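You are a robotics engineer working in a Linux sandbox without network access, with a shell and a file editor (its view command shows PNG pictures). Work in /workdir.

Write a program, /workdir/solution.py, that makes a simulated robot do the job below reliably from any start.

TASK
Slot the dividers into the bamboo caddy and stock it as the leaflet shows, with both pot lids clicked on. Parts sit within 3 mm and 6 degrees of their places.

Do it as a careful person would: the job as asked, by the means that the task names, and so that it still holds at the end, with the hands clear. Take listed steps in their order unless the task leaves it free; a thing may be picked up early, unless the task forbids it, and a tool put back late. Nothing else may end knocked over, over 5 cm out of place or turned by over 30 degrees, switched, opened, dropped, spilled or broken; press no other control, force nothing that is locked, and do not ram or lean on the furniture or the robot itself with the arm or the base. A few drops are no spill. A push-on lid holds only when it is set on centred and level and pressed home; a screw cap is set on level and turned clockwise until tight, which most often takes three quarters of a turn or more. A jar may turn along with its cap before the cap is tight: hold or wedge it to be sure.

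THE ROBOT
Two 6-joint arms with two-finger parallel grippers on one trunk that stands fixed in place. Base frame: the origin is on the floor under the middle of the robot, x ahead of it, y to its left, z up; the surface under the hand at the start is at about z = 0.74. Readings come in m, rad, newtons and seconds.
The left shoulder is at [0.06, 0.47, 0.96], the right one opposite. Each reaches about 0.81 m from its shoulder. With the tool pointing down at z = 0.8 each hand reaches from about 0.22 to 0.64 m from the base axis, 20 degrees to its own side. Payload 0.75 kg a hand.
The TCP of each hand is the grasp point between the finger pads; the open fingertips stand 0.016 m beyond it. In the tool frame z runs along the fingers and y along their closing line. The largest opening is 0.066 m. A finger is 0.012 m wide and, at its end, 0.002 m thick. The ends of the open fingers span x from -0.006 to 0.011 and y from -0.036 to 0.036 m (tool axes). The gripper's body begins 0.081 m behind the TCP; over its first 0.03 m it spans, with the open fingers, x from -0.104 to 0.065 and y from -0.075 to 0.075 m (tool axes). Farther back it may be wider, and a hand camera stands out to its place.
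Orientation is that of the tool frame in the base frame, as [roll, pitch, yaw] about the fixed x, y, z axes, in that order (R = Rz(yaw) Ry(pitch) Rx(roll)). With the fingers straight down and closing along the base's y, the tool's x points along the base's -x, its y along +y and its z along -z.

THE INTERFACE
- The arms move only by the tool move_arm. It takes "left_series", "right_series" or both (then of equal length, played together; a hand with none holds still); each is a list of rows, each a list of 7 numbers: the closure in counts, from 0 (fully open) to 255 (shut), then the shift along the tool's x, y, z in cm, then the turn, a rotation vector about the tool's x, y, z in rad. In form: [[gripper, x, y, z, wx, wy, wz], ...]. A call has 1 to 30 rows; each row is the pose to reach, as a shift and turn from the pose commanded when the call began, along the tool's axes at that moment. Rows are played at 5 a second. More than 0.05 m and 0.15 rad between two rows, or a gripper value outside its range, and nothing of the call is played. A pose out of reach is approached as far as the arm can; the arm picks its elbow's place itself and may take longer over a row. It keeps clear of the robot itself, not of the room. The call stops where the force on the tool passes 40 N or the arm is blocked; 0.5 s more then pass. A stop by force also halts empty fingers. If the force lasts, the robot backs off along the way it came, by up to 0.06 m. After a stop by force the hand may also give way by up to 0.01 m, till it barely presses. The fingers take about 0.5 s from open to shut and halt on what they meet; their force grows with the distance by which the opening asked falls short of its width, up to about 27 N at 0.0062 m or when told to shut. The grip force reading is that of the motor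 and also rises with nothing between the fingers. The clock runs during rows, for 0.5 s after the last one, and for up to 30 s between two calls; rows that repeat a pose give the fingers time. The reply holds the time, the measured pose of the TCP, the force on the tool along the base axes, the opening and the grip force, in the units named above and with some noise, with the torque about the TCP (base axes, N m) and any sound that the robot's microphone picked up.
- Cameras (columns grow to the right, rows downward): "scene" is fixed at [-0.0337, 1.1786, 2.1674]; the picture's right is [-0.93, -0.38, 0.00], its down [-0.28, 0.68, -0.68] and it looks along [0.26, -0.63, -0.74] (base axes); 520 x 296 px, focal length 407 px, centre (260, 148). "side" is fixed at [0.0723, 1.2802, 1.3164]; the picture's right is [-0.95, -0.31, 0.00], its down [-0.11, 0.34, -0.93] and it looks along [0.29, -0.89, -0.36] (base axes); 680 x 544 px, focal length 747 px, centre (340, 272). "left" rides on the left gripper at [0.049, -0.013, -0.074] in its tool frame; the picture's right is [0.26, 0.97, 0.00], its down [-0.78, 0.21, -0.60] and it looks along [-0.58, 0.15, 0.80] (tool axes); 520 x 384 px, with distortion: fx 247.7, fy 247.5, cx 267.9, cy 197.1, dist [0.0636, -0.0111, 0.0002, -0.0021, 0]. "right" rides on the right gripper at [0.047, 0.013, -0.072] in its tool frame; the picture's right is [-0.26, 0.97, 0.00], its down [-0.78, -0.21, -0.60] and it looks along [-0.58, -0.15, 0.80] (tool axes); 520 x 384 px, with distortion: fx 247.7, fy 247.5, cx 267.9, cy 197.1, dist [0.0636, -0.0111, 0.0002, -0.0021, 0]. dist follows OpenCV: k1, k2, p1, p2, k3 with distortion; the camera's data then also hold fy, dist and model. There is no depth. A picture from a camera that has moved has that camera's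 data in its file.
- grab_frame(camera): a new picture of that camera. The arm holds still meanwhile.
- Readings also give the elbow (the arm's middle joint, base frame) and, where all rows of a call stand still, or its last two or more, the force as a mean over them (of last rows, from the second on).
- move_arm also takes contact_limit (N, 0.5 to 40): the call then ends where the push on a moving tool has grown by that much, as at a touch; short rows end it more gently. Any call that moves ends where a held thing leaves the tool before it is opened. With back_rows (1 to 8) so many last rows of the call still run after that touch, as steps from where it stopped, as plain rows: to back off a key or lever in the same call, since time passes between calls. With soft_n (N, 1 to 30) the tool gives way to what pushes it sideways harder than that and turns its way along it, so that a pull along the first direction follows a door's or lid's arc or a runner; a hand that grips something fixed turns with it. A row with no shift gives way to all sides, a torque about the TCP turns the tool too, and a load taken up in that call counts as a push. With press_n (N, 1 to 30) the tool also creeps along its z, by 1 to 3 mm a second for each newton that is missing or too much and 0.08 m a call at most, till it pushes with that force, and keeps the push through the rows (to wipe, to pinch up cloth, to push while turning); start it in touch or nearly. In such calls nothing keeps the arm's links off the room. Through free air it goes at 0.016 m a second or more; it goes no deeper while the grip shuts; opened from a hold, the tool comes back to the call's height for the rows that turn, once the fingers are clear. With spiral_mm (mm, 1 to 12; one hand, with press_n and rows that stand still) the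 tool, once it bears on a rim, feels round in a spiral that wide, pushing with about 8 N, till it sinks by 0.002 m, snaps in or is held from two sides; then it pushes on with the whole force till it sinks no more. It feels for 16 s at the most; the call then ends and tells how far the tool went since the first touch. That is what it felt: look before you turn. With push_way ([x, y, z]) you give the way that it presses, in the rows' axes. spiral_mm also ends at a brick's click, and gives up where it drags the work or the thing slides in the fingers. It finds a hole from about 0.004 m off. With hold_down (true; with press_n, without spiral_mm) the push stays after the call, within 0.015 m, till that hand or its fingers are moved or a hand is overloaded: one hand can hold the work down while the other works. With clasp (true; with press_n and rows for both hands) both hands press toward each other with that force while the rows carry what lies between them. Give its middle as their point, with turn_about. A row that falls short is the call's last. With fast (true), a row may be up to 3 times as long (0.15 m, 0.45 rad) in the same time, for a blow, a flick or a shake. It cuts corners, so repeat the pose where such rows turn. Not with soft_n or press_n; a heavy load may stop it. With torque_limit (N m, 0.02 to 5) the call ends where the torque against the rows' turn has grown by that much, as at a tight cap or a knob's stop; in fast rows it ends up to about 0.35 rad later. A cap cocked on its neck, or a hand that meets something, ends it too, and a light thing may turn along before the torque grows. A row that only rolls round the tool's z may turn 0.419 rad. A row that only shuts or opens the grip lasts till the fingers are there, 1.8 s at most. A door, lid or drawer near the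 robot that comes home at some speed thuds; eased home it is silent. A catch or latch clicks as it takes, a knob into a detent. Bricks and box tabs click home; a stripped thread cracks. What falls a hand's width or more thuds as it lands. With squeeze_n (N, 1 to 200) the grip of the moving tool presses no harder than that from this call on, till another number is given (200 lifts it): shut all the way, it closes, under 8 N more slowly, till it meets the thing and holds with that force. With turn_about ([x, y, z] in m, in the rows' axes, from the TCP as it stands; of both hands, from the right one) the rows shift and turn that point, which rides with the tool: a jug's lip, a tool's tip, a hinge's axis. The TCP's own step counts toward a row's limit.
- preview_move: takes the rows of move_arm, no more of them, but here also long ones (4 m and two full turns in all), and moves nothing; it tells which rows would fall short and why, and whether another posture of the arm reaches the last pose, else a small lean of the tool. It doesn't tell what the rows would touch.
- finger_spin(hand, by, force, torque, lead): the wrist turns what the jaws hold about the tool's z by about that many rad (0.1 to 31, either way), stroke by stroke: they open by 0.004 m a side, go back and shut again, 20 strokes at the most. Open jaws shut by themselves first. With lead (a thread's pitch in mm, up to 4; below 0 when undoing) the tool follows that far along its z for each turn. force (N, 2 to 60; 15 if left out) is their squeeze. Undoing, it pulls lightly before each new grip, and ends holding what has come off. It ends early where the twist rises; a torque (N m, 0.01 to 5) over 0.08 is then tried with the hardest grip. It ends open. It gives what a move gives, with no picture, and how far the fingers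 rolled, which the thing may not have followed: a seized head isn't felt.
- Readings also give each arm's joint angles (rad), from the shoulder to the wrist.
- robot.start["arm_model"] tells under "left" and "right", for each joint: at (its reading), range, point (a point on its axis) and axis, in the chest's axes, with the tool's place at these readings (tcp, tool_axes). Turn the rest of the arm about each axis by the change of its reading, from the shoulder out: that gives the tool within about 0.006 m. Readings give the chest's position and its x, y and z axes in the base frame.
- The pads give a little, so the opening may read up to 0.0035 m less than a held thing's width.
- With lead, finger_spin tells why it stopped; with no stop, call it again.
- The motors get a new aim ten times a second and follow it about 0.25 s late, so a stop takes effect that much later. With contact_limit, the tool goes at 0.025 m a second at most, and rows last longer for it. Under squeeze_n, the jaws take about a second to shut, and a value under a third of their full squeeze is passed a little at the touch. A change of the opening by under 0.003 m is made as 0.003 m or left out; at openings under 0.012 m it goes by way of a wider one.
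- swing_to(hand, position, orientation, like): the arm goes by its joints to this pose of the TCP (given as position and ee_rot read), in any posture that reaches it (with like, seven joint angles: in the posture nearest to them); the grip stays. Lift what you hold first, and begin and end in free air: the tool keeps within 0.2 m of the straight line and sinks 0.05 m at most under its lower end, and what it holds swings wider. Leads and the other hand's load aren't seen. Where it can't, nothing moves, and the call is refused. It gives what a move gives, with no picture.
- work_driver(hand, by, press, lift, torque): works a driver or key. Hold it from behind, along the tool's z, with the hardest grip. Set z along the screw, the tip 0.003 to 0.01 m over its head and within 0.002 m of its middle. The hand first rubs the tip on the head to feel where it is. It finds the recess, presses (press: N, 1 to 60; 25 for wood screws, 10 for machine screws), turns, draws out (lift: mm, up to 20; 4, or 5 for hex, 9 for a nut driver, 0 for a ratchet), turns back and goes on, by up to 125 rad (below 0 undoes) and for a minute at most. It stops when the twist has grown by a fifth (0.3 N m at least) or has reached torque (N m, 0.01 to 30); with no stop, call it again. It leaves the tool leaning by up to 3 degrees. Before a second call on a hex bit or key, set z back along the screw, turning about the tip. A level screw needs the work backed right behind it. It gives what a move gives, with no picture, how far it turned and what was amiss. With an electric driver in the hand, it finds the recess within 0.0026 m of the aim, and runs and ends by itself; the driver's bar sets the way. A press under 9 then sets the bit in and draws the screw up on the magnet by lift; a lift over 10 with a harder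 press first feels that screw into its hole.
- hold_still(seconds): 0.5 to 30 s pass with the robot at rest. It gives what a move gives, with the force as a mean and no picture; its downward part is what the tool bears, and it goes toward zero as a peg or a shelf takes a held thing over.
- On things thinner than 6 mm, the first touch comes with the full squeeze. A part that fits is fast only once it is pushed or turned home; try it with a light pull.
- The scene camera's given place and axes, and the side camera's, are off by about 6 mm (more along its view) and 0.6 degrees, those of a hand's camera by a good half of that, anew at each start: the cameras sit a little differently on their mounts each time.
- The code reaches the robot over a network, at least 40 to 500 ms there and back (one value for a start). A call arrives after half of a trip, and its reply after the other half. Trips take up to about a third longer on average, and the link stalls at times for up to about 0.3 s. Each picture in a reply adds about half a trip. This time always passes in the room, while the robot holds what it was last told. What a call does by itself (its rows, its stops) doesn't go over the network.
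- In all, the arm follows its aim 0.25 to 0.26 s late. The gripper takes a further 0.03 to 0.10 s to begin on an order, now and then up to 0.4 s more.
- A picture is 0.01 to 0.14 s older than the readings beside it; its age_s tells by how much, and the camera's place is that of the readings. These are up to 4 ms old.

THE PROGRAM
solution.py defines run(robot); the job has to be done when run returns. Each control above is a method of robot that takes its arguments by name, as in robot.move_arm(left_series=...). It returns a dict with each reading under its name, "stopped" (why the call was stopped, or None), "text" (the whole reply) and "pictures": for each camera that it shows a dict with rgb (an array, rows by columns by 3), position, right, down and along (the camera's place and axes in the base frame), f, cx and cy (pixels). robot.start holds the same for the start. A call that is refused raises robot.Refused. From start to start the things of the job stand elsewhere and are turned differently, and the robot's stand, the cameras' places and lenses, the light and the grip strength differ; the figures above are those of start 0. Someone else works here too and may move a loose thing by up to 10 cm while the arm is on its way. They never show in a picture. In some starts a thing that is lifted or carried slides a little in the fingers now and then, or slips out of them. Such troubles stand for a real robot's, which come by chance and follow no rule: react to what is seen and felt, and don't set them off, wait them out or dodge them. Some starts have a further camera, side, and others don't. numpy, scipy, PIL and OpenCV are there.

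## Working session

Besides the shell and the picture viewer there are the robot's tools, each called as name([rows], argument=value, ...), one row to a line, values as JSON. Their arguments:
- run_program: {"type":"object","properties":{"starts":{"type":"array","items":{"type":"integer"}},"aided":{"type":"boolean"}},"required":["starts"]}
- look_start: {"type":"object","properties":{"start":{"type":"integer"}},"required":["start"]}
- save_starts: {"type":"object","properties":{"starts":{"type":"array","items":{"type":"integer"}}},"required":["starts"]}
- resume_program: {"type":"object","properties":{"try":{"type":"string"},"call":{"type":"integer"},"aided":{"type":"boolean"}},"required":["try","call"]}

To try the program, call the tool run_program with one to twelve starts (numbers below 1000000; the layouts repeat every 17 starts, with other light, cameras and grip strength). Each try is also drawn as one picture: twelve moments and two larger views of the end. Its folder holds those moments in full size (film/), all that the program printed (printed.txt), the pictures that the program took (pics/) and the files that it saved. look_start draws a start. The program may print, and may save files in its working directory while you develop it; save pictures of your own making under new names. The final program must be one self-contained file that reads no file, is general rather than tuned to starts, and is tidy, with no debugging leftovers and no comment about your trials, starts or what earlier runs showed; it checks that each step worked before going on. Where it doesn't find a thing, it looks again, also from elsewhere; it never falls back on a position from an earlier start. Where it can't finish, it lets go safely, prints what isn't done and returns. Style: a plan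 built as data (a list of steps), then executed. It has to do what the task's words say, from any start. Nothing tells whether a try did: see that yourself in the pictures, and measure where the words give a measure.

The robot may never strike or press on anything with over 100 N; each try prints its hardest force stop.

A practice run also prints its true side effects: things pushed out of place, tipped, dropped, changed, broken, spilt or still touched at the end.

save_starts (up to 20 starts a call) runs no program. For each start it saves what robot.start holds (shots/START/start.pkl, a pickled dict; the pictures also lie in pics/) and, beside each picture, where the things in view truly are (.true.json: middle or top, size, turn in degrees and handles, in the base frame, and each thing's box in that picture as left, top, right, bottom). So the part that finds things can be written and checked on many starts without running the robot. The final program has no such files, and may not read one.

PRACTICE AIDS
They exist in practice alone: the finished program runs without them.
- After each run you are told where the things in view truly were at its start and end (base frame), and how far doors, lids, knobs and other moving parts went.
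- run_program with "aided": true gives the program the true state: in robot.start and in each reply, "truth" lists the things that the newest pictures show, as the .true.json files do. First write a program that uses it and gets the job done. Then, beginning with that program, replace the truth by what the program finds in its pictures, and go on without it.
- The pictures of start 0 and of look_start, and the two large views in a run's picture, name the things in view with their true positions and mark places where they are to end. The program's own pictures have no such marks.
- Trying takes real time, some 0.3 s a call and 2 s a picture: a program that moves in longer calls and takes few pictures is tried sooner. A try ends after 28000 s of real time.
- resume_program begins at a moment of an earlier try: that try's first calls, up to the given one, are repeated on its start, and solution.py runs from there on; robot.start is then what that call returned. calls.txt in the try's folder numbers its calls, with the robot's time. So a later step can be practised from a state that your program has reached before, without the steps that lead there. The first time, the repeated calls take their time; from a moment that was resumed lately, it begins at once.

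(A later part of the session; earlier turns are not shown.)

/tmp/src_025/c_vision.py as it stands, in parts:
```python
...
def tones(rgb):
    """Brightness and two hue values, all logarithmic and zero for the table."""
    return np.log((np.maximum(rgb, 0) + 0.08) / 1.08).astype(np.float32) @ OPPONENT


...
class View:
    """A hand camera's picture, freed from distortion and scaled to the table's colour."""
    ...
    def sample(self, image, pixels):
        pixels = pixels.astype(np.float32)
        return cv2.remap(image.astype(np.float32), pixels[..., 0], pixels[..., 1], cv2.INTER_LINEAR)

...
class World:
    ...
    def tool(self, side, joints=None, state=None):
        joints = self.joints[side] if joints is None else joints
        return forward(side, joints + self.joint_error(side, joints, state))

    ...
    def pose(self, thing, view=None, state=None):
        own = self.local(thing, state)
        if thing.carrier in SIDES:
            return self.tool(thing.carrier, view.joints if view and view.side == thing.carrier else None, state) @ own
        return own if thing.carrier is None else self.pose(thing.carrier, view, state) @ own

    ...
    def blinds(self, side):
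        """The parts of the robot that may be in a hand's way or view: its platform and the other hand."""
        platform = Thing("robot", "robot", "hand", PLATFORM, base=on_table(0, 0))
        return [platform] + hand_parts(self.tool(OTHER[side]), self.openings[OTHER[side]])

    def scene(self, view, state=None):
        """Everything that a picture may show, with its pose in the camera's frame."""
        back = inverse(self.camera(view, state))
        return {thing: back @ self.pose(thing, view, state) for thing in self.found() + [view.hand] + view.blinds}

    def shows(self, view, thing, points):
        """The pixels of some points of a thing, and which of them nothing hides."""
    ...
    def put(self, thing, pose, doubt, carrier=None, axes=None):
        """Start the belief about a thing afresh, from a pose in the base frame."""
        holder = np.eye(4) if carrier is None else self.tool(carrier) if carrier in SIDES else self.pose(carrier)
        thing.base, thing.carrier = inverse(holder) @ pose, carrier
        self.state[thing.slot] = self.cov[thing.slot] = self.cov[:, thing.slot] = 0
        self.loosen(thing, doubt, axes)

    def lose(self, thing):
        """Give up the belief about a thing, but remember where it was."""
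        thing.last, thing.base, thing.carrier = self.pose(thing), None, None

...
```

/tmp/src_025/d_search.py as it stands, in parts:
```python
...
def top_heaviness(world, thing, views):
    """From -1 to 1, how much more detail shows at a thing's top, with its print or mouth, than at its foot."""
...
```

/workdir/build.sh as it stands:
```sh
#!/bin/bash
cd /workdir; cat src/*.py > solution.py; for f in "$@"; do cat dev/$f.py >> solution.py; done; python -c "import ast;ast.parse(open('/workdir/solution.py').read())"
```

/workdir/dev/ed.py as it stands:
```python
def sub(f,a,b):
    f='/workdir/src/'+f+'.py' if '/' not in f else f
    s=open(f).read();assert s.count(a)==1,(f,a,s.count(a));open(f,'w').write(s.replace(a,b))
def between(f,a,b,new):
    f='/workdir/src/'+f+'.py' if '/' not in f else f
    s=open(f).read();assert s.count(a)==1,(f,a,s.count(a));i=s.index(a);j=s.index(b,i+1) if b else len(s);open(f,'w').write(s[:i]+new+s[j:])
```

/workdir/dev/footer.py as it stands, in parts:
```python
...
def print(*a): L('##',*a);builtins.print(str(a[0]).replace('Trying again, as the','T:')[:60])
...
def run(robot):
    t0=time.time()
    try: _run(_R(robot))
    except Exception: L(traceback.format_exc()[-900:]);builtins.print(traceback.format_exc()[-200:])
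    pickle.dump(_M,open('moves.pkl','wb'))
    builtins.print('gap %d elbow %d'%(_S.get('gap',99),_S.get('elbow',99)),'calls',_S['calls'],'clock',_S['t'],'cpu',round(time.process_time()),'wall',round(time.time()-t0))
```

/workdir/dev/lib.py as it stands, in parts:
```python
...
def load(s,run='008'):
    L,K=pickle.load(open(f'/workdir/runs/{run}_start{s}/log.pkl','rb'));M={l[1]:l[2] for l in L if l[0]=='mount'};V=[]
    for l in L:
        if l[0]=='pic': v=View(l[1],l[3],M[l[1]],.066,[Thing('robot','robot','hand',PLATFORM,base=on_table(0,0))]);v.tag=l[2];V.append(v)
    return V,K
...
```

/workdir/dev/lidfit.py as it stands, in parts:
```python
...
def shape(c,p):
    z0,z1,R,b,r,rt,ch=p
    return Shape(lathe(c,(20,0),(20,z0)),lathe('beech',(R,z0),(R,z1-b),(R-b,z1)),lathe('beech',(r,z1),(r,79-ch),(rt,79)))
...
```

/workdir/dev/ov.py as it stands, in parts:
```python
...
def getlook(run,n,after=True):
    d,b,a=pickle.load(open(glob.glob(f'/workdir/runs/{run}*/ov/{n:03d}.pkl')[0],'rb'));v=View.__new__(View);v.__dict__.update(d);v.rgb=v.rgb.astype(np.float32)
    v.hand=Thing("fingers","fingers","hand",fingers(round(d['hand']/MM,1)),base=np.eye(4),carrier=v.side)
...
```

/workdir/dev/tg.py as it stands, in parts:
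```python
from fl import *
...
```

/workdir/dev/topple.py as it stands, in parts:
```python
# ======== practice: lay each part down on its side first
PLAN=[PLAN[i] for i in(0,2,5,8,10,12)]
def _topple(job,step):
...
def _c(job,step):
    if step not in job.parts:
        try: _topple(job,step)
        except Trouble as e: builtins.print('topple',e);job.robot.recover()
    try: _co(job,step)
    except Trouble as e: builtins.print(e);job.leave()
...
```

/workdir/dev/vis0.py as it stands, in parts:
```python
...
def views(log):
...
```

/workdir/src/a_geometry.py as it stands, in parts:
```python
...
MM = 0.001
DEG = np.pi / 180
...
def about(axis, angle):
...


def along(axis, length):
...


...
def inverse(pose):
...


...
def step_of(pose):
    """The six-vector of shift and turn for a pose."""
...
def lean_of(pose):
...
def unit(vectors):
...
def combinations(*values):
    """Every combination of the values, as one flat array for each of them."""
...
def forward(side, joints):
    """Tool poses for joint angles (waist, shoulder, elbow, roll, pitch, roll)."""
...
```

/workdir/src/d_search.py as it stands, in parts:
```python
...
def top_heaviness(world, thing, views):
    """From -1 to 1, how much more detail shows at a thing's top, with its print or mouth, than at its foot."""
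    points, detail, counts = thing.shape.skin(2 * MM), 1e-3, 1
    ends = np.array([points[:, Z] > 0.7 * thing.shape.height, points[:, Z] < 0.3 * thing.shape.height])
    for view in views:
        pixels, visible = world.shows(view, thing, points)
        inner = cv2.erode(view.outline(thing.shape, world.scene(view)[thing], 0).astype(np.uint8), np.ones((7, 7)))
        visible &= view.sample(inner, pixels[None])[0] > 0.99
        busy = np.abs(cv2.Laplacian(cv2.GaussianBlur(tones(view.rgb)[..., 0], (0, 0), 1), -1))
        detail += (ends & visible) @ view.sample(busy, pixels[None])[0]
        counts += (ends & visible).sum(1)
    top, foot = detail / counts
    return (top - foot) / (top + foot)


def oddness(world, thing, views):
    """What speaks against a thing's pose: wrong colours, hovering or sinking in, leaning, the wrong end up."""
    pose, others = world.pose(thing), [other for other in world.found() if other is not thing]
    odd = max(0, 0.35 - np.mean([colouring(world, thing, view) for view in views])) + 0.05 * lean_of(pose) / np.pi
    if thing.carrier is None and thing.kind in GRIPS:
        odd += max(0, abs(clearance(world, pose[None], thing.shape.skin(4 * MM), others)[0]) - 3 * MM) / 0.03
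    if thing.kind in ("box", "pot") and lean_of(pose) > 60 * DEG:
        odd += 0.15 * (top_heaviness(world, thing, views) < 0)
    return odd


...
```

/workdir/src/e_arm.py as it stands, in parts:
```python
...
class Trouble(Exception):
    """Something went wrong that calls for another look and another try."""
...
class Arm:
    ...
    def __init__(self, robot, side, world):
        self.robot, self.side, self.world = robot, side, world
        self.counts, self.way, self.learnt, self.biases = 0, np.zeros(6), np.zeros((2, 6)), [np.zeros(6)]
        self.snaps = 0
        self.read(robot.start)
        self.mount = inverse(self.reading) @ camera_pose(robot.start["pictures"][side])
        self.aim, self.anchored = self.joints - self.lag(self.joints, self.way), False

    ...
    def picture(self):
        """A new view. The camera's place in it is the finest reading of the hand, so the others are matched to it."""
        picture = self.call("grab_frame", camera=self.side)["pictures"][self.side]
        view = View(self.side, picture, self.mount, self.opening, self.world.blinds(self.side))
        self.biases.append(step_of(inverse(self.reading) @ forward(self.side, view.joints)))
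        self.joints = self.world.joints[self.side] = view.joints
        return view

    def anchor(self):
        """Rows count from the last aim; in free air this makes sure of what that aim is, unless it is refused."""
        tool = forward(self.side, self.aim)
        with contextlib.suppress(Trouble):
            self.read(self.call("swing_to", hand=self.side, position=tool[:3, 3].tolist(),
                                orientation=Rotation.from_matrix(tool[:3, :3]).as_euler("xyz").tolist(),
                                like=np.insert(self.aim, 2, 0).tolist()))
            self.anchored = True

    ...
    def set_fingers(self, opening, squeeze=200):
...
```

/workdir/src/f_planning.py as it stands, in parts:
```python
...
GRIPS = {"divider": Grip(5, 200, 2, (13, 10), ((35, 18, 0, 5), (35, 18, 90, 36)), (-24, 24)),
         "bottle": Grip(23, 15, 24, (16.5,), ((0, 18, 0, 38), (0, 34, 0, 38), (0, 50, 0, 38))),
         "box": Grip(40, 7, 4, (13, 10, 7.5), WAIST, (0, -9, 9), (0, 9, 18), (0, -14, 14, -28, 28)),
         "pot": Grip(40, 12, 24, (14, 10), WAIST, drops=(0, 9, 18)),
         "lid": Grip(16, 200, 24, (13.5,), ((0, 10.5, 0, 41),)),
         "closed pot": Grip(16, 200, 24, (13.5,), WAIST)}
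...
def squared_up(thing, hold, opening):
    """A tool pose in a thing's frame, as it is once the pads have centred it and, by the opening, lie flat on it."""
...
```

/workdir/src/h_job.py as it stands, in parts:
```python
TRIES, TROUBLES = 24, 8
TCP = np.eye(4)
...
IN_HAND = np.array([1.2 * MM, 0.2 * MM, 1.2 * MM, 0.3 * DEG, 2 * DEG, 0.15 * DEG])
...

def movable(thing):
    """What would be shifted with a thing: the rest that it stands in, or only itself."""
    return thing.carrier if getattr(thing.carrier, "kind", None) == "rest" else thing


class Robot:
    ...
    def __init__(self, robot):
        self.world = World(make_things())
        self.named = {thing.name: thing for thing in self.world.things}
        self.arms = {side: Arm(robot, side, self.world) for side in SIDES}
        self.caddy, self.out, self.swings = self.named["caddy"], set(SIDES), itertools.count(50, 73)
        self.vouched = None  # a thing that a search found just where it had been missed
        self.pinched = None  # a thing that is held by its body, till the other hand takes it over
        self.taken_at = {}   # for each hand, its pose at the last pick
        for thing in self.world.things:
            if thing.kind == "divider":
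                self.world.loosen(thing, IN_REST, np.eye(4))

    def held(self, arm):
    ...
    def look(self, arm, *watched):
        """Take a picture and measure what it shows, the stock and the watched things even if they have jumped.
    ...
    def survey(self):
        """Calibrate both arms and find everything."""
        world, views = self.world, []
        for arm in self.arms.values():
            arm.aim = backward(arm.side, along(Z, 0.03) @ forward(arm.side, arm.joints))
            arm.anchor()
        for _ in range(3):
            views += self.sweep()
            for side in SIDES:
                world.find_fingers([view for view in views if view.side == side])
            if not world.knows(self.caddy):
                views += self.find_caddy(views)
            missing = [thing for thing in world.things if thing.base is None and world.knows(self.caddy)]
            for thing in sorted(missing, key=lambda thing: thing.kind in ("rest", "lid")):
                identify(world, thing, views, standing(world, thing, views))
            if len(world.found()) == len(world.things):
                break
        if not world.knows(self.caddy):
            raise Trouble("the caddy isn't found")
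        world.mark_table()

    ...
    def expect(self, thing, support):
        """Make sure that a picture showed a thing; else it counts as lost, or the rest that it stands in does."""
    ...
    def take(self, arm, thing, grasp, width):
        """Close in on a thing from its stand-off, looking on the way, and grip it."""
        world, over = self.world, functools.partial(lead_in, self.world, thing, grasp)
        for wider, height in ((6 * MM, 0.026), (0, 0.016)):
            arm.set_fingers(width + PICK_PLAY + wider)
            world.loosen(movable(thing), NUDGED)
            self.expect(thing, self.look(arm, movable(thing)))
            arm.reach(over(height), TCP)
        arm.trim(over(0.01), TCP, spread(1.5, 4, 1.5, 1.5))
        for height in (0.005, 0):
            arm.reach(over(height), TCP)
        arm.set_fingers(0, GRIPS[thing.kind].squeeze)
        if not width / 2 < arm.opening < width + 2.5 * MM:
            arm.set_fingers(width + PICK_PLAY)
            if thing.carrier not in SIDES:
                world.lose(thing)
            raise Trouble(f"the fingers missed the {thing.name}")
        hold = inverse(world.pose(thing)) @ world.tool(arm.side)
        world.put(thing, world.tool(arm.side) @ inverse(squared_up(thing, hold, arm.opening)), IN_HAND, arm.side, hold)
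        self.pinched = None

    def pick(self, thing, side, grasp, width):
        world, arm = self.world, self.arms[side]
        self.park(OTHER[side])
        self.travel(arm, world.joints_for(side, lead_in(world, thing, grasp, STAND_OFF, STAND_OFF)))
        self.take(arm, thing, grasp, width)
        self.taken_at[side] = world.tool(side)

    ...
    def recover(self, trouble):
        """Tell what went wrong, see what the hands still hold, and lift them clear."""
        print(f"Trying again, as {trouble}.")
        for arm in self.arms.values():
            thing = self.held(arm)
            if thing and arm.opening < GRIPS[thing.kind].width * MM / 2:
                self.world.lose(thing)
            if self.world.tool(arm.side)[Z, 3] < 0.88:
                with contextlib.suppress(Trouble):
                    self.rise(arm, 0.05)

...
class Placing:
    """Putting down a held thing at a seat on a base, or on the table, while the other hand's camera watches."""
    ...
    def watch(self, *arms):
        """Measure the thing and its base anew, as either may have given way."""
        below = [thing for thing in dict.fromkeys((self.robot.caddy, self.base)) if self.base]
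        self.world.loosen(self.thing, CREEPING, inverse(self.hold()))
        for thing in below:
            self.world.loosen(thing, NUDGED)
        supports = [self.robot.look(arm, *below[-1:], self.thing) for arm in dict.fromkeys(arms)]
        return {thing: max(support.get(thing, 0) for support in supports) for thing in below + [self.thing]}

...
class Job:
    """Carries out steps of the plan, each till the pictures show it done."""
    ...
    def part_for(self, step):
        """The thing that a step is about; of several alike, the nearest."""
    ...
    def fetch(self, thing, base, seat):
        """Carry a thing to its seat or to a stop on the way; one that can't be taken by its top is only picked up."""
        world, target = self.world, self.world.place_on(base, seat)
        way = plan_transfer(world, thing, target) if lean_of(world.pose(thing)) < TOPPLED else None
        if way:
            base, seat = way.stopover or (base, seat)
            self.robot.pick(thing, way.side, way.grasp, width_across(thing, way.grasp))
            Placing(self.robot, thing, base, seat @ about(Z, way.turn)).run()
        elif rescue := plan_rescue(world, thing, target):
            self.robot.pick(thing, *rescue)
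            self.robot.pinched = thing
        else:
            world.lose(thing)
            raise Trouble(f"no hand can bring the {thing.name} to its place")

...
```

View /workdir/pics/a.png

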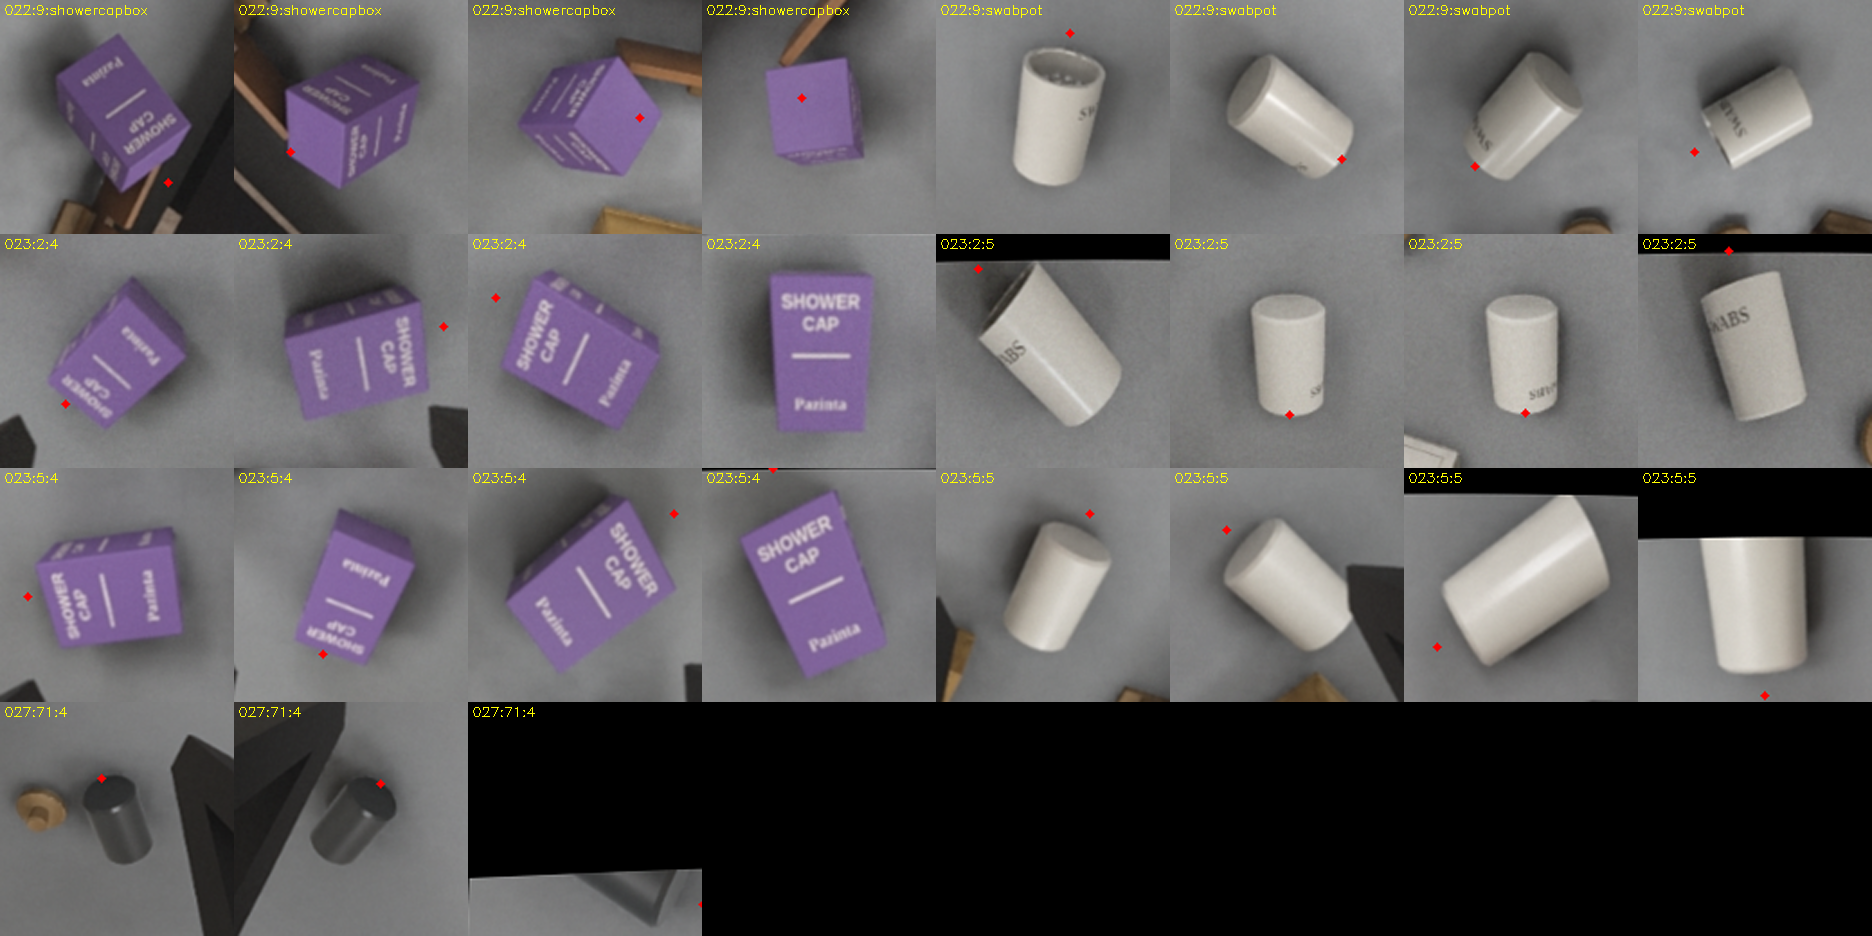

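```bash
cd /workdir && cp -r src /tmp/src_027 && cd dev && cat ed.py && python - <<'EOF'
from ed import *
sub('d_search','''    """From -1 to 1, how much more detail shows at a thing's top, with its print or mouth, than at its foot."""''','''    """From -1 to 1, how much more print shows near a box's top than near its foot."""''')
sub('d_search','''def oddness(world, thing, views):''','''def mouth_on_top(world, thing, views):
    """Evidence that a pot's mouth is at its top, below zero for the other end: a foot is much more evenly shaded."""
    x, y = combinations(*[np.arange(-15, 16) * MM] * 2)
    disc, evidence = np.column_stack([x, y, np.ones(len(x))])[np.hypot(x, y) < 15 * MM], 0
    for view, (height, way) in itertools.product(views, ((thing.shape.height, 1), (0, -1))):
        pixels, visible = world.shows(view, thing, disc * (1, 1, height))
        facing = way * unit(inverse(world.scene(view)[thing])[:3, 3] - (0, 0, height))[Z]
        if facing > 0.25 and visible.mean() > 0.9:
            shade = view.sample(cv2.GaussianBlur(tones(view.rgb)[..., 0], (0, 0), 1), pixels[None])[0, visible]
            unevenness = np.std(shade - disc[visible] @ (np.linalg.pinv(disc[visible]) @ shade))
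            evidence += way * (unevenness - 0.08 * facing)
    return evidence


def oddness(world, thing, views):''')
sub('d_search','''        odd += 0.15 * (top_heaviness(world, thing, views) < 0)''','''        odd += 0.15 * ((top_heaviness if thing.kind == "box" else mouth_on_top)(world, thing, views) < 0)''')
EOF
cat > th.py <<'EOF'
from fl import *
R=pickle.load(open('/tmp/tf.pkl','rb'));O=[]
for r in R:
    if 'pot' in r[2]:
        w,T,v=getlook(r[0],r[1]);O.append((mouth_on_top(w,T[r[2]],[v]),r[0],r[1],r[2],int(r[4]),round(r[5][1],2)))
for o in sorted(O)[:24]: print('%.3f'%o[0],*o[1:])
EOF
python th.py; sed -i 's/print(k,.lean.*/print(k,"lean",int(lean_of(w.pose(t))\/DEG),(top_heaviness if t.kind=="box" else mouth_on_top)(w,t,W))/' tg.py; python tg.py
```

```text
def sub(f,a,b):
    f='/workdir/src/'+f+'.py' if '/' not in f else f
    s=open(f).read();assert s.count(a)==1,(f,a,s.count(a));open(f,'w').write(s.replace(a,b))
def between(f,a,b,new):
    f='/workdir/src/'+f+'.py' if '/' not in f else f
    s=open(f).read();assert s.count(a)==1,(f,a,s.count(a));i=s.index(a);j=s.index(b,i+1) if b else len(s);open(f,'w').write(s[:i]+new+s[j:])
-0.075 023_start2 56 swab pot 72 0.99
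-0.075 023_start2 58 swab pot 70 0.99
-0.071 027_start71 185 pad pot 83 0.99
-0.060 027_start71 194 pad pot 179 0.97
-0.057 027_start71 187 pad pot 82 0.95
-0.037 024_start41 117 pad pot 0 0.81
-0.031 023_start2 59 swab pot 70 0.96
-0.030 027_start71 195 pad pot 179 0.99
-0.026 027_start71 188 pad pot 82 0.91
-0.026 024_start14 120 pad pot 0 0.82
0.000 023_start5 69 swab pot 0 0.11
0.000 023_start5 70 swab pot 0 0.16
0.000 023_start5 71 swab pot 2 0.16
0.000 023_start5 73 swab pot 0 0.21
0.000 027_start71 182 pad pot 1 0.02
0.000 027_start71 183 pad pot 1 0.04
0.000 027_start71 184 pad pot 3 0.06
0.000 027_start71 186 pad pot 82 0.11
0.048 027_start71 166 swab pot 0 0.9
0.050 019_start0 117 swab pot 0 0.7
0.054 027_start44 137 swab pot 0 0.77
0.055 027_start66 137 swab pot 0 0.46
0.056 023_start5 72 swab pot 1 0.97
0.056 024_start40 130 swab pot 0 0.86
022:9:showercapbox lean 42 -0.16126035634362088
022:9:swabpot lean 89 0.04609673418712333
    z True [ 1.    0.42  0.24 53.46 35.39 44.63 24.7  36.46 16.34]
    z False [ 1.   -0.33  0.25 31.87 19.71 21.48 12.1  13.49  8.37]
    z False [ 1.   -0.32  0.25 29.08 15.9  18.36 10.65 12.58  8.54]
    z True [ 1.    0.08  0.29 61.53 40.99 47.99 30.59 37.12 25.8 ]
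023:2:4 lean 91 0.25395134279091963
023:2:5 lean 91 0.02376593585783614
    z True [  1.     0.09   0.24 120.82  94.57  87.71  68.27  65.22  51.81]
    z False [ 1.   -0.38  0.26 37.97 25.53 24.92 15.78 15.03  9.38]
    z False [ 1.   -0.38  0.26 23.2  10.73 11.65  5.55  7.31  4.47]
023:5:4 lean 90 0.2811629160001595
023:5:5 lean 87 0.012164109716611375
    z False [ 1.   -0.31  0.24 18.14 11.7  12.38  9.27  9.51  7.84]
    z False [ 1.   -0.24  0.24 15.72 10.97 10.21  7.16  7.29  4.89]
027:71:4 lean 91 0.07718224666318343
    z False [ 1.   -0.64  0.33 38.35 13.89 13.15  7.94 10.18  7.84]
    z False [ 1.   -0.67  0.33 41.05 14.72 13.77  7.56 10.46  6.73]
    z False [ 0.63 -0.14  0.25 60.62 50.07 52.88 42.68 44.34 36.48]
```

```bash
cd /workdir/dev && python - <<'EOF'
from ed import *
sub('e_arm','''        self.snaps = 0
''','''        self.snaps, self.view = 0, None
''')
between('e_arm','''        view = View(self.side, picture''','''    def anchor''','''        self.view = View(self.side, picture, self.mount, self.opening, self.world.blinds(self.side))
        self.biases.append(step_of(inverse(self.reading) @ forward(self.side, self.view.joints)))
        self.joints = self.world.joints[self.side] = self.view.joints
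        return self.view

''')
sub('h_job','''        self.pinched = None  # a thing that is held by its body, till the other hand takes it over''','''        self.pinched = None  # a thing that isn't held by its top, till the other hand takes it over''')
sub('h_job','''        world, over = self.world, functools.partial(lead_in, self.world, thing, grasp)
''','''        world, over, views = self.world, functools.partial(lead_in, self.world, thing, grasp), []
''')
sub('h_job','''            self.expect(thing, self.look(arm, movable(thing)))
''','''            self.expect(thing, self.look(arm, movable(thing)))
            views.append(arm.view)
''')
between('h_job','''        hold = inverse(world.pose(thing)) @ world.tool(arm.side)
''','''    def pick(''','''        hold, self.pinched = inverse(world.pose(thing)) @ world.tool(arm.side), None
        if thing.kind == "pot" and mouth_on_top(world, thing, views) < -0.03:
            hold, self.pinched = along(Z, thing.shape.height) @ about(X, np.pi) @ hold, thing
        world.put(thing, world.tool(arm.side) @ inverse(squared_up(thing, hold, arm.opening)), IN_HAND, arm.side, hold)

''')
sub('h_job','''            Placing(self.robot, thing, base, seat @ about(Z, way.turn)).run()
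''','''            if thing is not self.robot.pinched:
                Placing(self.robot, thing, base, seat @ about(Z, way.turn)).run()
''')
sub('h_job','''def movable(thing):''','''def slipped_out(thing, arm):
    return arm.opening < GRIPS[thing.kind].width * MM / 2


def movable(thing):''')
between('h_job','''            thing = self.held(arm)
            if thing and arm.opening''','''            if self.world.tool(arm.side)[Z, 3] < 0.88''','''            if thing := self.held(arm):
                with contextlib.suppress(Trouble):
                    arm.set_fingers(0, GRIPS[thing.kind].squeeze)
                if slipped_out(thing, arm):
                    self.world.lose(thing)
''')
sub('h_job','''        """Measure the thing and its base anew, as either may have given way."""
''','''        """Measure the thing and its base anew, as either may have given way."""
        if slipped_out(self.thing, self.arm):
            raise Trouble(f"the {self.thing.name} has slipped out of the fingers")
''')
sub('h_job','''        for _ in range(3):
            for step in PLAN:''','''        for _ in range(ROUNDS):
            for step in PLAN:''')
sub('h_job','TRIES, TROUBLES = 24, 8','ROUNDS, TRIES, TROUBLES = 5, 24, 8')
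EOF
cat > flip.py <<'EOF'

# ======== practice: pots only, toppled, and taken by the wrong end
PLAN=_FULL[10:]
_od=oddness
def oddness(w,t,V):
    r=_od(w,t,V)
    if t.kind=='pot' and lean_of(w.pose(t))>60*DEG: r+=.15*(1-2*(mouth_on_top(w,t,V)<0))
    return r
_c2=Job.carry_out
def _c3(job,step):
    if step.part=='lid': job.part_for(step)
    _c2(job,step)
Job.carry_out=_c3
EOF
sed -i 's/^PLAN=\[PLAN/_FULL=PLAN;PLAN=[PLAN/; s/job.robot.recover()/job.robot.recover(e)/' topple.py; cd .. && ./build.sh footer topple flip; grep -h -A12 "^INSPECT" runs/027_start{47,57}/log.txt | cut -c1-150 | head -90
```

```text
INSPECT False call 915
    shampoo [0.1 -0.2 -0.3 0.1 -0.1 -119.9] true [-0.9 0.7]
    conditioner [1.4 1.3 -0.4 -0.0 -0.0 -44.9] true [1.2 1.6]
    shower gel [1.8 -0.3 -0.4 -0.0 0.1 -90.2] true [1.0 0.9]
    lotion [-0.5 0.3 -0.4 -0.0 0.1 -104.8] true [-1.0 1.6]
    shower cap box [-0.3 0.1 -0.3 0.0 0.0 -90.6] true [-0.6 1.0]
    bath cube box [0.1 1.2 -0.3 0.1 0.0 -90.8] true [-0.5 2.3]
    swab pot [-0.6 1.7 -0.0 0.1 0.0 -133.1] true [-1.2 2.9]
    pad pot [0.3 -0.0 0.1 -0.0 0.0 -135.3] true [0.1 0.4]
PICK conditioner right tilt 0 v [0.0 0.0 89.5] call 915 t 1904.7
  look 221 r conditioner=100 | err [-2.1 -1.4 -0.3] tilt 0 z [8.0 98.0]
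    reach z=123.2 [1.2 0.1 -0.1 -0.2 -0.1 -0.4] F [4 4 5]
  look 222 r conditioner=85 | err [-2.1 -1.3 -0.3] tilt 0 z [8.0 98.0]
--
INSPECT False call 1071
    shampoo [0.0 -0.2 -0.4 0.2 -0.1 -119.9] true [0.1 0.5]
    conditioner [-0.7 0.2 -0.4 0.0 -0.0 -45.0] true [-0.9 1.0]
    shower gel [3.4 -0.3 -0.3 -0.0 0.1 -89.3] true [3.0 0.5]
    lotion [-0.4 0.4 -0.5 -0.1 0.1 -104.8] true [-1.0 1.6]
    shower cap box [-0.3 0.0 -0.4 0.1 0.1 -90.4] true [-0.6 1.0]
    bath cube box [0.1 1.3 -0.4 0.1 0.1 -90.9] true [-0.5 2.3]
    swab pot [0.0 0.1 -0.0 -0.0 0.0 -134.9] true [-0.6 0.7]
    pad pot [0.4 -0.1 0.0 -0.1 0.0 -135.3] true [0.1 0.4]
PICK shower gel right tilt 12 ^ [-0.9 -1.6 90.4] call 1071 t 2220.5
  look 262 r showergel=79 | err [-1.8 -1.3 -0.3] tilt 0 z [8.0 98.0]
    reach z=124.1 [-1.5 -0.4 0.8 0.1 -0.2 -0.1] F [2 1 6]
  look 263 r showergel=73 | err [-1.4 -1.0 -0.4] tilt 0 z [8.0 98.0]
--
INSPECT True call 1145
    shampoo [0.1 -0.2 -0.4 0.2 -0.1 -119.9] true [0.1 0.6]
    conditioner [-0.7 0.2 -0.4 0.0 -0.1 -45.0] true [-0.9 1.0]
    shower gel [-0.4 -0.3 -0.4 0.0 0.0 -90.5] true [-1.1 0.3]
    lotion [-0.5 0.3 -0.5 -0.1 0.1 -104.8] true [-0.9 1.6]
    shower cap box [-0.3 0.1 -0.4 0.1 0.1 -90.5] true [-0.6 1.0]
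    bath cube box [0.1 1.3 -0.4 0.1 0.1 -90.8] true [-0.5 2.3]
    swab pot [0.0 0.1 -0.0 -0.0 0.0 -134.9] true [-0.6 0.8]
    pad pot [0.4 -0.1 0.0 -0.1 0.0 -135.3] true [0.1 0.4]
## The caddy is stocked and both lids are clicked on.
--
INSPECT False call 745
    shampoo [0.0 -0.2 -0.5 -0.0 0.0 119.9] true [0.3 0.4]
    conditioner [-0.1 -0.0 -0.4 0.0 -0.0 104.8] true [0.5 0.4]
    shower gel [0.0 -0.2 -0.4 0.0 0.1 150.0] true [0.7 0.5]
    lotion [-2.1 1.1 -0.3 0.0 0.1 119.9] true [-2.1 1.2]
    shower cap box [-0.4 1.3 -0.1 0.1 -0.1 88.8] true [-0.2 1.4]
    bath cube box [-0.2 -0.6 -0.1 0.1 -0.1 89.9] true [-0.5 -0.4]
    swab pot [0.4 0.2 0.1 -0.0 -0.0 59.8] true [0.5 1.2]
    pad pot [0.2 0.6 0.1 0.0 0.0 105.0] true [-0.1 0.6]
PICK lotion right tilt 0 v [0.0 0.0 89.5] call 745 t 1375.3
  look 175 r lotion=94 | err [-3.6 -1.7 -0.1] tilt 0 z [8.0 98.0]
    reach z=123.4 [0.3 -0.1 -1.4 -0.1 -0.2 -0.0] F [3 4 5]
  look 176 r lotion=88 | err [-3.6 -1.9 -0.1] tilt 0 z [8.0 98.0]
--
INSPECT False call 850
    shampoo [0.1 0.2 -0.4 -0.0 0.0 119.9] true [0.3 0.4]
    conditioner [-0.1 0.3 -0.4 0.0 -0.0 104.8] true [0.5 0.5]
    shower gel [0.1 0.2 -0.5 0.0 0.1 150.0] true [0.7 0.5]
    lotion [2.3 2.4 -0.2 0.0 0.0 120.3] true [2.3 2.3]
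    shower cap box [-0.4 1.6 -0.1 0.1 -0.2 88.8] true [-0.2 1.5]
    bath cube box [-0.1 -0.3 -0.1 0.1 -0.2 89.9] true [-0.5 -0.5]
    swab pot [0.3 0.5 0.1 0.0 0.0 59.8] true [0.5 1.2]
    pad pot [0.4 0.8 -0.1 -0.0 0.0 105.0] true [-0.1 0.6]
PICK lotion right tilt 0 v [0.0 0.0 89.5] call 850 t 1564.9
  look 202 r lotion=93 | err [-3.8 -1.9 -0.0] tilt 0 z [8.0 98.0]
    reach z=123.5 [1.2 -1.1 -1.3 -0.1 -0.1 -0.0] F [3 4 7]
  look 203 r lotion=91 | err [-3.8 -1.9 -0.1] tilt 0 z [8.0 98.0]
--
INSPECT True call 899
    shampoo [0.1 0.2 -0.4 -0.0 0.0 119.9] true [0.3 0.4]
    conditioner [-0.1 0.3 -0.4 0.0 -0.1 104.8] true [0.5 0.5]
    shower gel [0.1 0.1 -0.5 -0.0 0.1 150.0] true [0.7 0.5]
    lotion [0.5 0.5 -0.1 0.0 0.0 119.8] true [0.9 0.5]
    shower cap box [-0.4 1.6 -0.1 0.1 -0.2 88.8] true [-0.3 1.5]
    bath cube box [-0.1 -0.2 -0.1 0.1 -0.2 89.9] true [-0.5 -0.5]
    swab pot [0.3 0.5 0.1 0.0 0.1 59.8] true [0.5 1.2]
    pad pot [0.4 0.8 -0.1 -0.0 0.0 105.0] true [-0.1 0.5]
## The caddy is stocked and both lids are clicked on.
```

run_program(starts=[2,5,9,3], aided=true)

```text
start 2: the program ran to its end; ended at 1465 s after 579 calls; force stops 0; side effects: none; picture: runs/028_start2/film.png
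truly, at the start (base frame, m): bamboo caddy middle [0.327, -0.036, 0.762], turned 90.0 degrees; long divider middle [0.213, -0.028, 0.764], turned -86.0 degrees; short divider middle [0.239, 0.172, 0.764], turned -106.0 degrees; short divider middle [0.278, 0.161, 0.764], turned -106.0 degrees; short divider middle [0.316, 0.15, 0.764], turned -106.0 degrees; mini shampoo middle [0.206, -0.173, 0.785], turned -157.0 degrees; mini conditioner middle [0.479, -0.235, 0.785], turned -17.0 degrees; mini shower gel middle [0.328, -0.426, 0.785], turned -161.0 degrees; mini lotion middle [0.28, -0.237, 0.785], turned -170.0 degrees; swab pot middle [0.506, 0.373, 0.769], turned 62.0 degrees; cotton pad pot middle [0.333, 0.411, 0.769], turned 93.0 degrees; shower cap box middle [0.506, -0.104, 0.77], turned 121.0 degrees; bath cube box middle [0.353, -0.205, 0.77], turned 30.0 degrees; pot lid middle [0.414, 0.21, 0.754], turned -16.0 degrees; pot lid middle [0.509, 0.092, 0.754], turned -112.0 degrees; slotted rest middle [0.278, 0.161, 0.748], turned -106.0 degrees
truly, at the end (base frame, m): bamboo caddy middle [0.327, -0.036, 0.762], turned 90.0 degrees; long divider middle [0.213, -0.028, 0.764], turned -86.0 degrees; short divider middle [0.239, 0.172, 0.764], turned -106.0 degrees; short divider middle [0.278, 0.161, 0.764], turned -106.0 degrees; short divider middle [0.316, 0.15, 0.764], turned -106.0 degrees; mini shampoo middle [0.206, -0.173, 0.785], turned -157.0 degrees; mini conditioner middle [0.479, -0.235, 0.785], turned -17.0 degrees; mini shower gel middle [0.328, -0.426, 0.785], turned -161.0 degrees; mini lotion middle [0.28, -0.237, 0.785], turned -170.0 degrees; swab pot middle [0.352, -0.114, 0.777], turned 41.0 degrees; cotton pad pot middle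 [0.351, 0.042, 0.777], turned 101.0 degrees; shower cap box middle [0.506, -0.104, 0.77], turned 121.0 degrees; bath cube box middle [0.353, -0.205, 0.77], turned 30.0 degrees; pot lid middle [0.351, 0.042, 0.813], turned -18.0 degrees; pot lid middle [0.352, -0.114, 0.813], turned -117.0 degrees
laid swab pot 74
laid pad pot 189
T: pad pot isn't found.
T: pad pot isn't found.
T: pad pot isn't found.
T: lid 2 isn't where it was.
The caddy is stocked and both lids are clicked on.
gap 14 elbow 47 calls 579 clock 1464.8 cpu 362 wall 1168

start 5: the program ran to its end; ended at 2150 s after 734 calls; force stops 0; side effects: none; picture: runs/028_start5/film.png
truly, at the start (base frame, m): bamboo caddy middle [0.409, 0.08, 0.762], turned -90.0 degrees; long divider middle [0.218, 0.014, 0.764], turned -82.0 degrees; short divider middle [0.249, 0.365, 0.764], turned -116.0 degrees; short divider middle [0.285, 0.348, 0.764], turned -116.0 degrees; short divider middle [0.321, 0.33, 0.764], turned -116.0 degrees; mini shampoo middle [0.314, -0.335, 0.785], turned -9.0 degrees; mini conditioner middle [0.369, -0.077, 0.785], turned -70.0 degrees; mini shower gel middle [0.518, 0.048, 0.785], turned 13.0 degrees; mini lotion middle [0.441, -0.14, 0.785], turned 171.0 degrees; swab pot middle [0.539, 0.155, 0.769], turned 53.0 degrees; cotton pad pot middle [0.29, 0.15, 0.769], turned -83.0 degrees; shower cap box middle [0.507, -0.065, 0.77], turned -179.0 degrees; bath cube box middle [0.397, -0.221, 0.77], turned 85.0 degrees; pot lid middle [0.476, 0.31, 0.754], turned 150.0 degrees; pot lid middle [0.536, 0.233, 0.754], turned 176.0 degrees; slotted rest middle [0.218, 0.014, 0.748], turned -82.0 degrees
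truly, at the end (base frame, m): bamboo caddy middle [0.409, 0.08, 0.762], turned -90.0 degrees; long divider middle [0.218, 0.014, 0.764], turned -82.0 degrees; short divider middle [0.249, 0.365, 0.764], turned -116.0 degrees; short divider middle [0.285, 0.348, 0.764], turned -116.0 degrees; short divider middle [0.321, 0.33, 0.764], turned -116.0 degrees; mini shampoo middle [0.314, -0.335, 0.785], turned -9.0 degrees; mini conditioner middle [0.369, -0.077, 0.785], turned -70.0 degrees; mini shower gel middle [0.518, 0.048, 0.785], turned 13.0 degrees; mini lotion middle [0.441, -0.14, 0.785], turned 171.0 degrees; swab pot middle [0.383, 0.158, 0.777], turned 178.0 degrees; cotton pad pot middle [0.275, 0.163, 0.76], turned 3.0 degrees; shower cap box middle [0.507, -0.065, 0.77], turned -179.0 degrees; bath cube box middle [0.397, -0.221, 0.77], turned 85.0 degrees; pot lid middle [0.476, 0.31, 0.754], turned 150.0 degrees; pot lid middle [0.383, 0.158, 0.813], turned 173.0 degrees; slotted rest middle [0.285, 0.348, 0.748], turned -116.0 degrees
laid swab pot 80
laid pad pot 168
T: pad pot isn't found.
T: pad pot isn't found.
T: pad pot isn't found.
T: pad pot isn't found.
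T: pad pot isn't found.
T: pad pot isn't found.
T: pad pot isn't found.
T: pad pot isn't found.
the pad pot could not be put in its place
Stopping, as matmul: Input operand 0 does not have enough di
Not done: pad pot on the caddy, lid on the pad pot
gap 16 elbow 39 calls 734 clock 2149.9 cpu 687 wall 1705

start 9: the program ran to its end; ended at 822 s after 351 calls; force stops 0; side effects: none; picture: runs/028_start9/film.png
truly, at the start (base frame, m): bamboo caddy middle [0.415, 0.154, 0.762], turned -95.0 degrees; long divider middle [0.229, 0.132, 0.764], turned -87.0 degrees; short divider middle [0.268, 0.362, 0.764], turned -92.0 degrees; short divider middle [0.308, 0.361, 0.764], turned -92.0 degrees; short divider middle [0.348, 0.359, 0.764], turned -92.0 degrees; mini shampoo middle [0.388, -0.123, 0.785], turned -76.0 degrees; mini conditioner middle [0.28, -0.208, 0.785], turned -95.0 degrees; mini shower gel middle [0.325, -0.298, 0.785], turned 55.0 degrees; mini lotion middle [0.545, 0.204, 0.785], turned -46.0 degrees; swab pot middle [0.493, 0.485, 0.769], turned 117.0 degrees; cotton pad pot middle [0.279, 0.564, 0.769], turned 71.0 degrees; shower cap box middle [0.28, -0.015, 0.77], turned 128.0 degrees; bath cube box middle [0.489, -0.183, 0.77], turned -149.0 degrees; pot lid middle [0.322, 0.491, 0.754], turned -44.0 degrees; pot lid middle [0.518, 0.34, 0.754], turned -175.0 degrees; slotted rest middle [0.229, 0.132, 0.748], turned -87.0 degrees
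truly, at the end (base frame, m): bamboo caddy middle [0.415, 0.154, 0.762], turned -95.0 degrees; long divider middle [0.229, 0.132, 0.764], turned -87.0 degrees; short divider middle [0.268, 0.362, 0.764], turned -92.0 degrees; short divider middle [0.308, 0.361, 0.764], turned -92.0 degrees; short divider middle [0.348, 0.359, 0.764], turned -92.0 degrees; mini shampoo middle [0.388, -0.123, 0.785], turned -76.0 degrees; mini conditioner middle [0.28, -0.208, 0.785], turned -95.0 degrees; mini shower gel middle [0.325, -0.298, 0.785], turned 55.0 degrees; mini lotion middle [0.545, 0.204, 0.785], turned -46.0 degrees; swab pot middle [0.396, 0.232, 0.777], turned 84.0 degrees; cotton pad pot middle [0.383, 0.08, 0.777], turned -22.0 degrees; shower cap box middle [0.28, -0.015, 0.77], turned 128.0 degrees; bath cube box middle [0.489, -0.183, 0.77], turned -149.0 degrees; pot lid middle [0.383, 0.08, 0.813], turned -138.0 degrees; pot lid middle [0.396, 0.232, 0.813], turned 177.0 degrees; slotted rest middle [0.308, 0.361, 0.748], turned -92.0 degrees
topple the swab pot isn't where it was
T: swab pot isn't where it was.
laid pad pot 126
The caddy is stocked and both lids are clicked on.
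gap 4 elbow 50 calls 351 clock 822.2 cpu 91 wall 599

start 3: the program ran to its end; ended at 2258 s after 1262 calls; force stops 0; side effects: none; picture: runs/028_start3/film.png
truly, at the start (base frame, m): bamboo caddy middle [0.528, -0.021, 0.762], turned 81.0 degrees; long divider middle [0.314, 0.016, 0.764], turned -84.0 degrees; short divider middle [0.311, 0.238, 0.764], turned -83.0 degrees; short divider middle [0.35, 0.243, 0.764], turned -83.0 degrees; short divider middle [0.39, 0.247, 0.764], turned -83.0 degrees; mini shampoo middle [0.389, -0.202, 0.785], turned -69.0 degrees; mini conditioner middle [0.326, -0.346, 0.785], turned 145.0 degrees; mini shower gel middle [0.569, -0.222, 0.785], turned 31.0 degrees; mini lotion middle [0.451, -0.294, 0.785], turned 92.0 degrees; swab pot middle [0.487, 0.37, 0.769], turned 171.0 degrees; cotton pad pot middle [0.557, 0.192, 0.769], turned 146.0 degrees; shower cap box middle [0.369, -0.101, 0.77], turned -147.0 degrees; bath cube box middle [0.477, -0.208, 0.77], turned -46.0 degrees; pot lid middle [0.395, 0.042, 0.754], turned 18.0 degrees; pot lid middle [0.636, 0.292, 0.754], turned 52.0 degrees; slotted rest middle [0.314, 0.016, 0.748], turned -84.0 degrees
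truly, at the end (base frame, m): bamboo caddy middle [0.528, -0.021, 0.762], turned 81.0 degrees; long divider middle [0.314, 0.016, 0.764], turned -84.0 degrees; short divider middle [0.311, 0.238, 0.764], turned -83.0 degrees; short divider middle [0.35, 0.243, 0.764], turned -83.0 degrees; short divider middle [0.39, 0.247, 0.764], turned -83.0 degrees; mini shampoo middle [0.389, -0.202, 0.785], turned -69.0 degrees; mini conditioner middle [0.326, -0.346, 0.785], turned 145.0 degrees; mini shower gel middle [0.569, -0.222, 0.785], turned 31.0 degrees; mini lotion middle [0.451, -0.294, 0.785], turned 92.0 degrees; swab pot middle [0.539, -0.1, 0.777], turned 60.0 degrees; cotton pad pot middle [0.563, 0.05, 0.777], turned -57.0 degrees; shower cap box middle [0.369, -0.101, 0.77], turned -147.0 degrees; bath cube box middle [0.477, -0.208, 0.77], turned -46.0 degrees; pot lid middle [0.539, -0.1, 0.813], turned -2.0 degrees; pot lid middle [0.418, -0.053, 0.754], turned -13.0 degrees; slotted rest middle [0.35, 0.243, 0.748], turned -83.0 degrees
laid swab pot 75
laid pad pot 260
T: lid 1 doesn't go in.
T: lid 1 doesn't go in.
T: lid 1 doesn't go in.
T: lid 1 doesn't go in.
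T: lid 1 doesn't go in.
T: lid 1 doesn't go in.
T: lid 1 doesn't go in.
T: lid 1 doesn't go in.
the lid could not be put in its place
Not done: lid on the pad pot
gap 11 elbow 26 calls 1262 clock 2257.8 cpu 185 wall 1742
```

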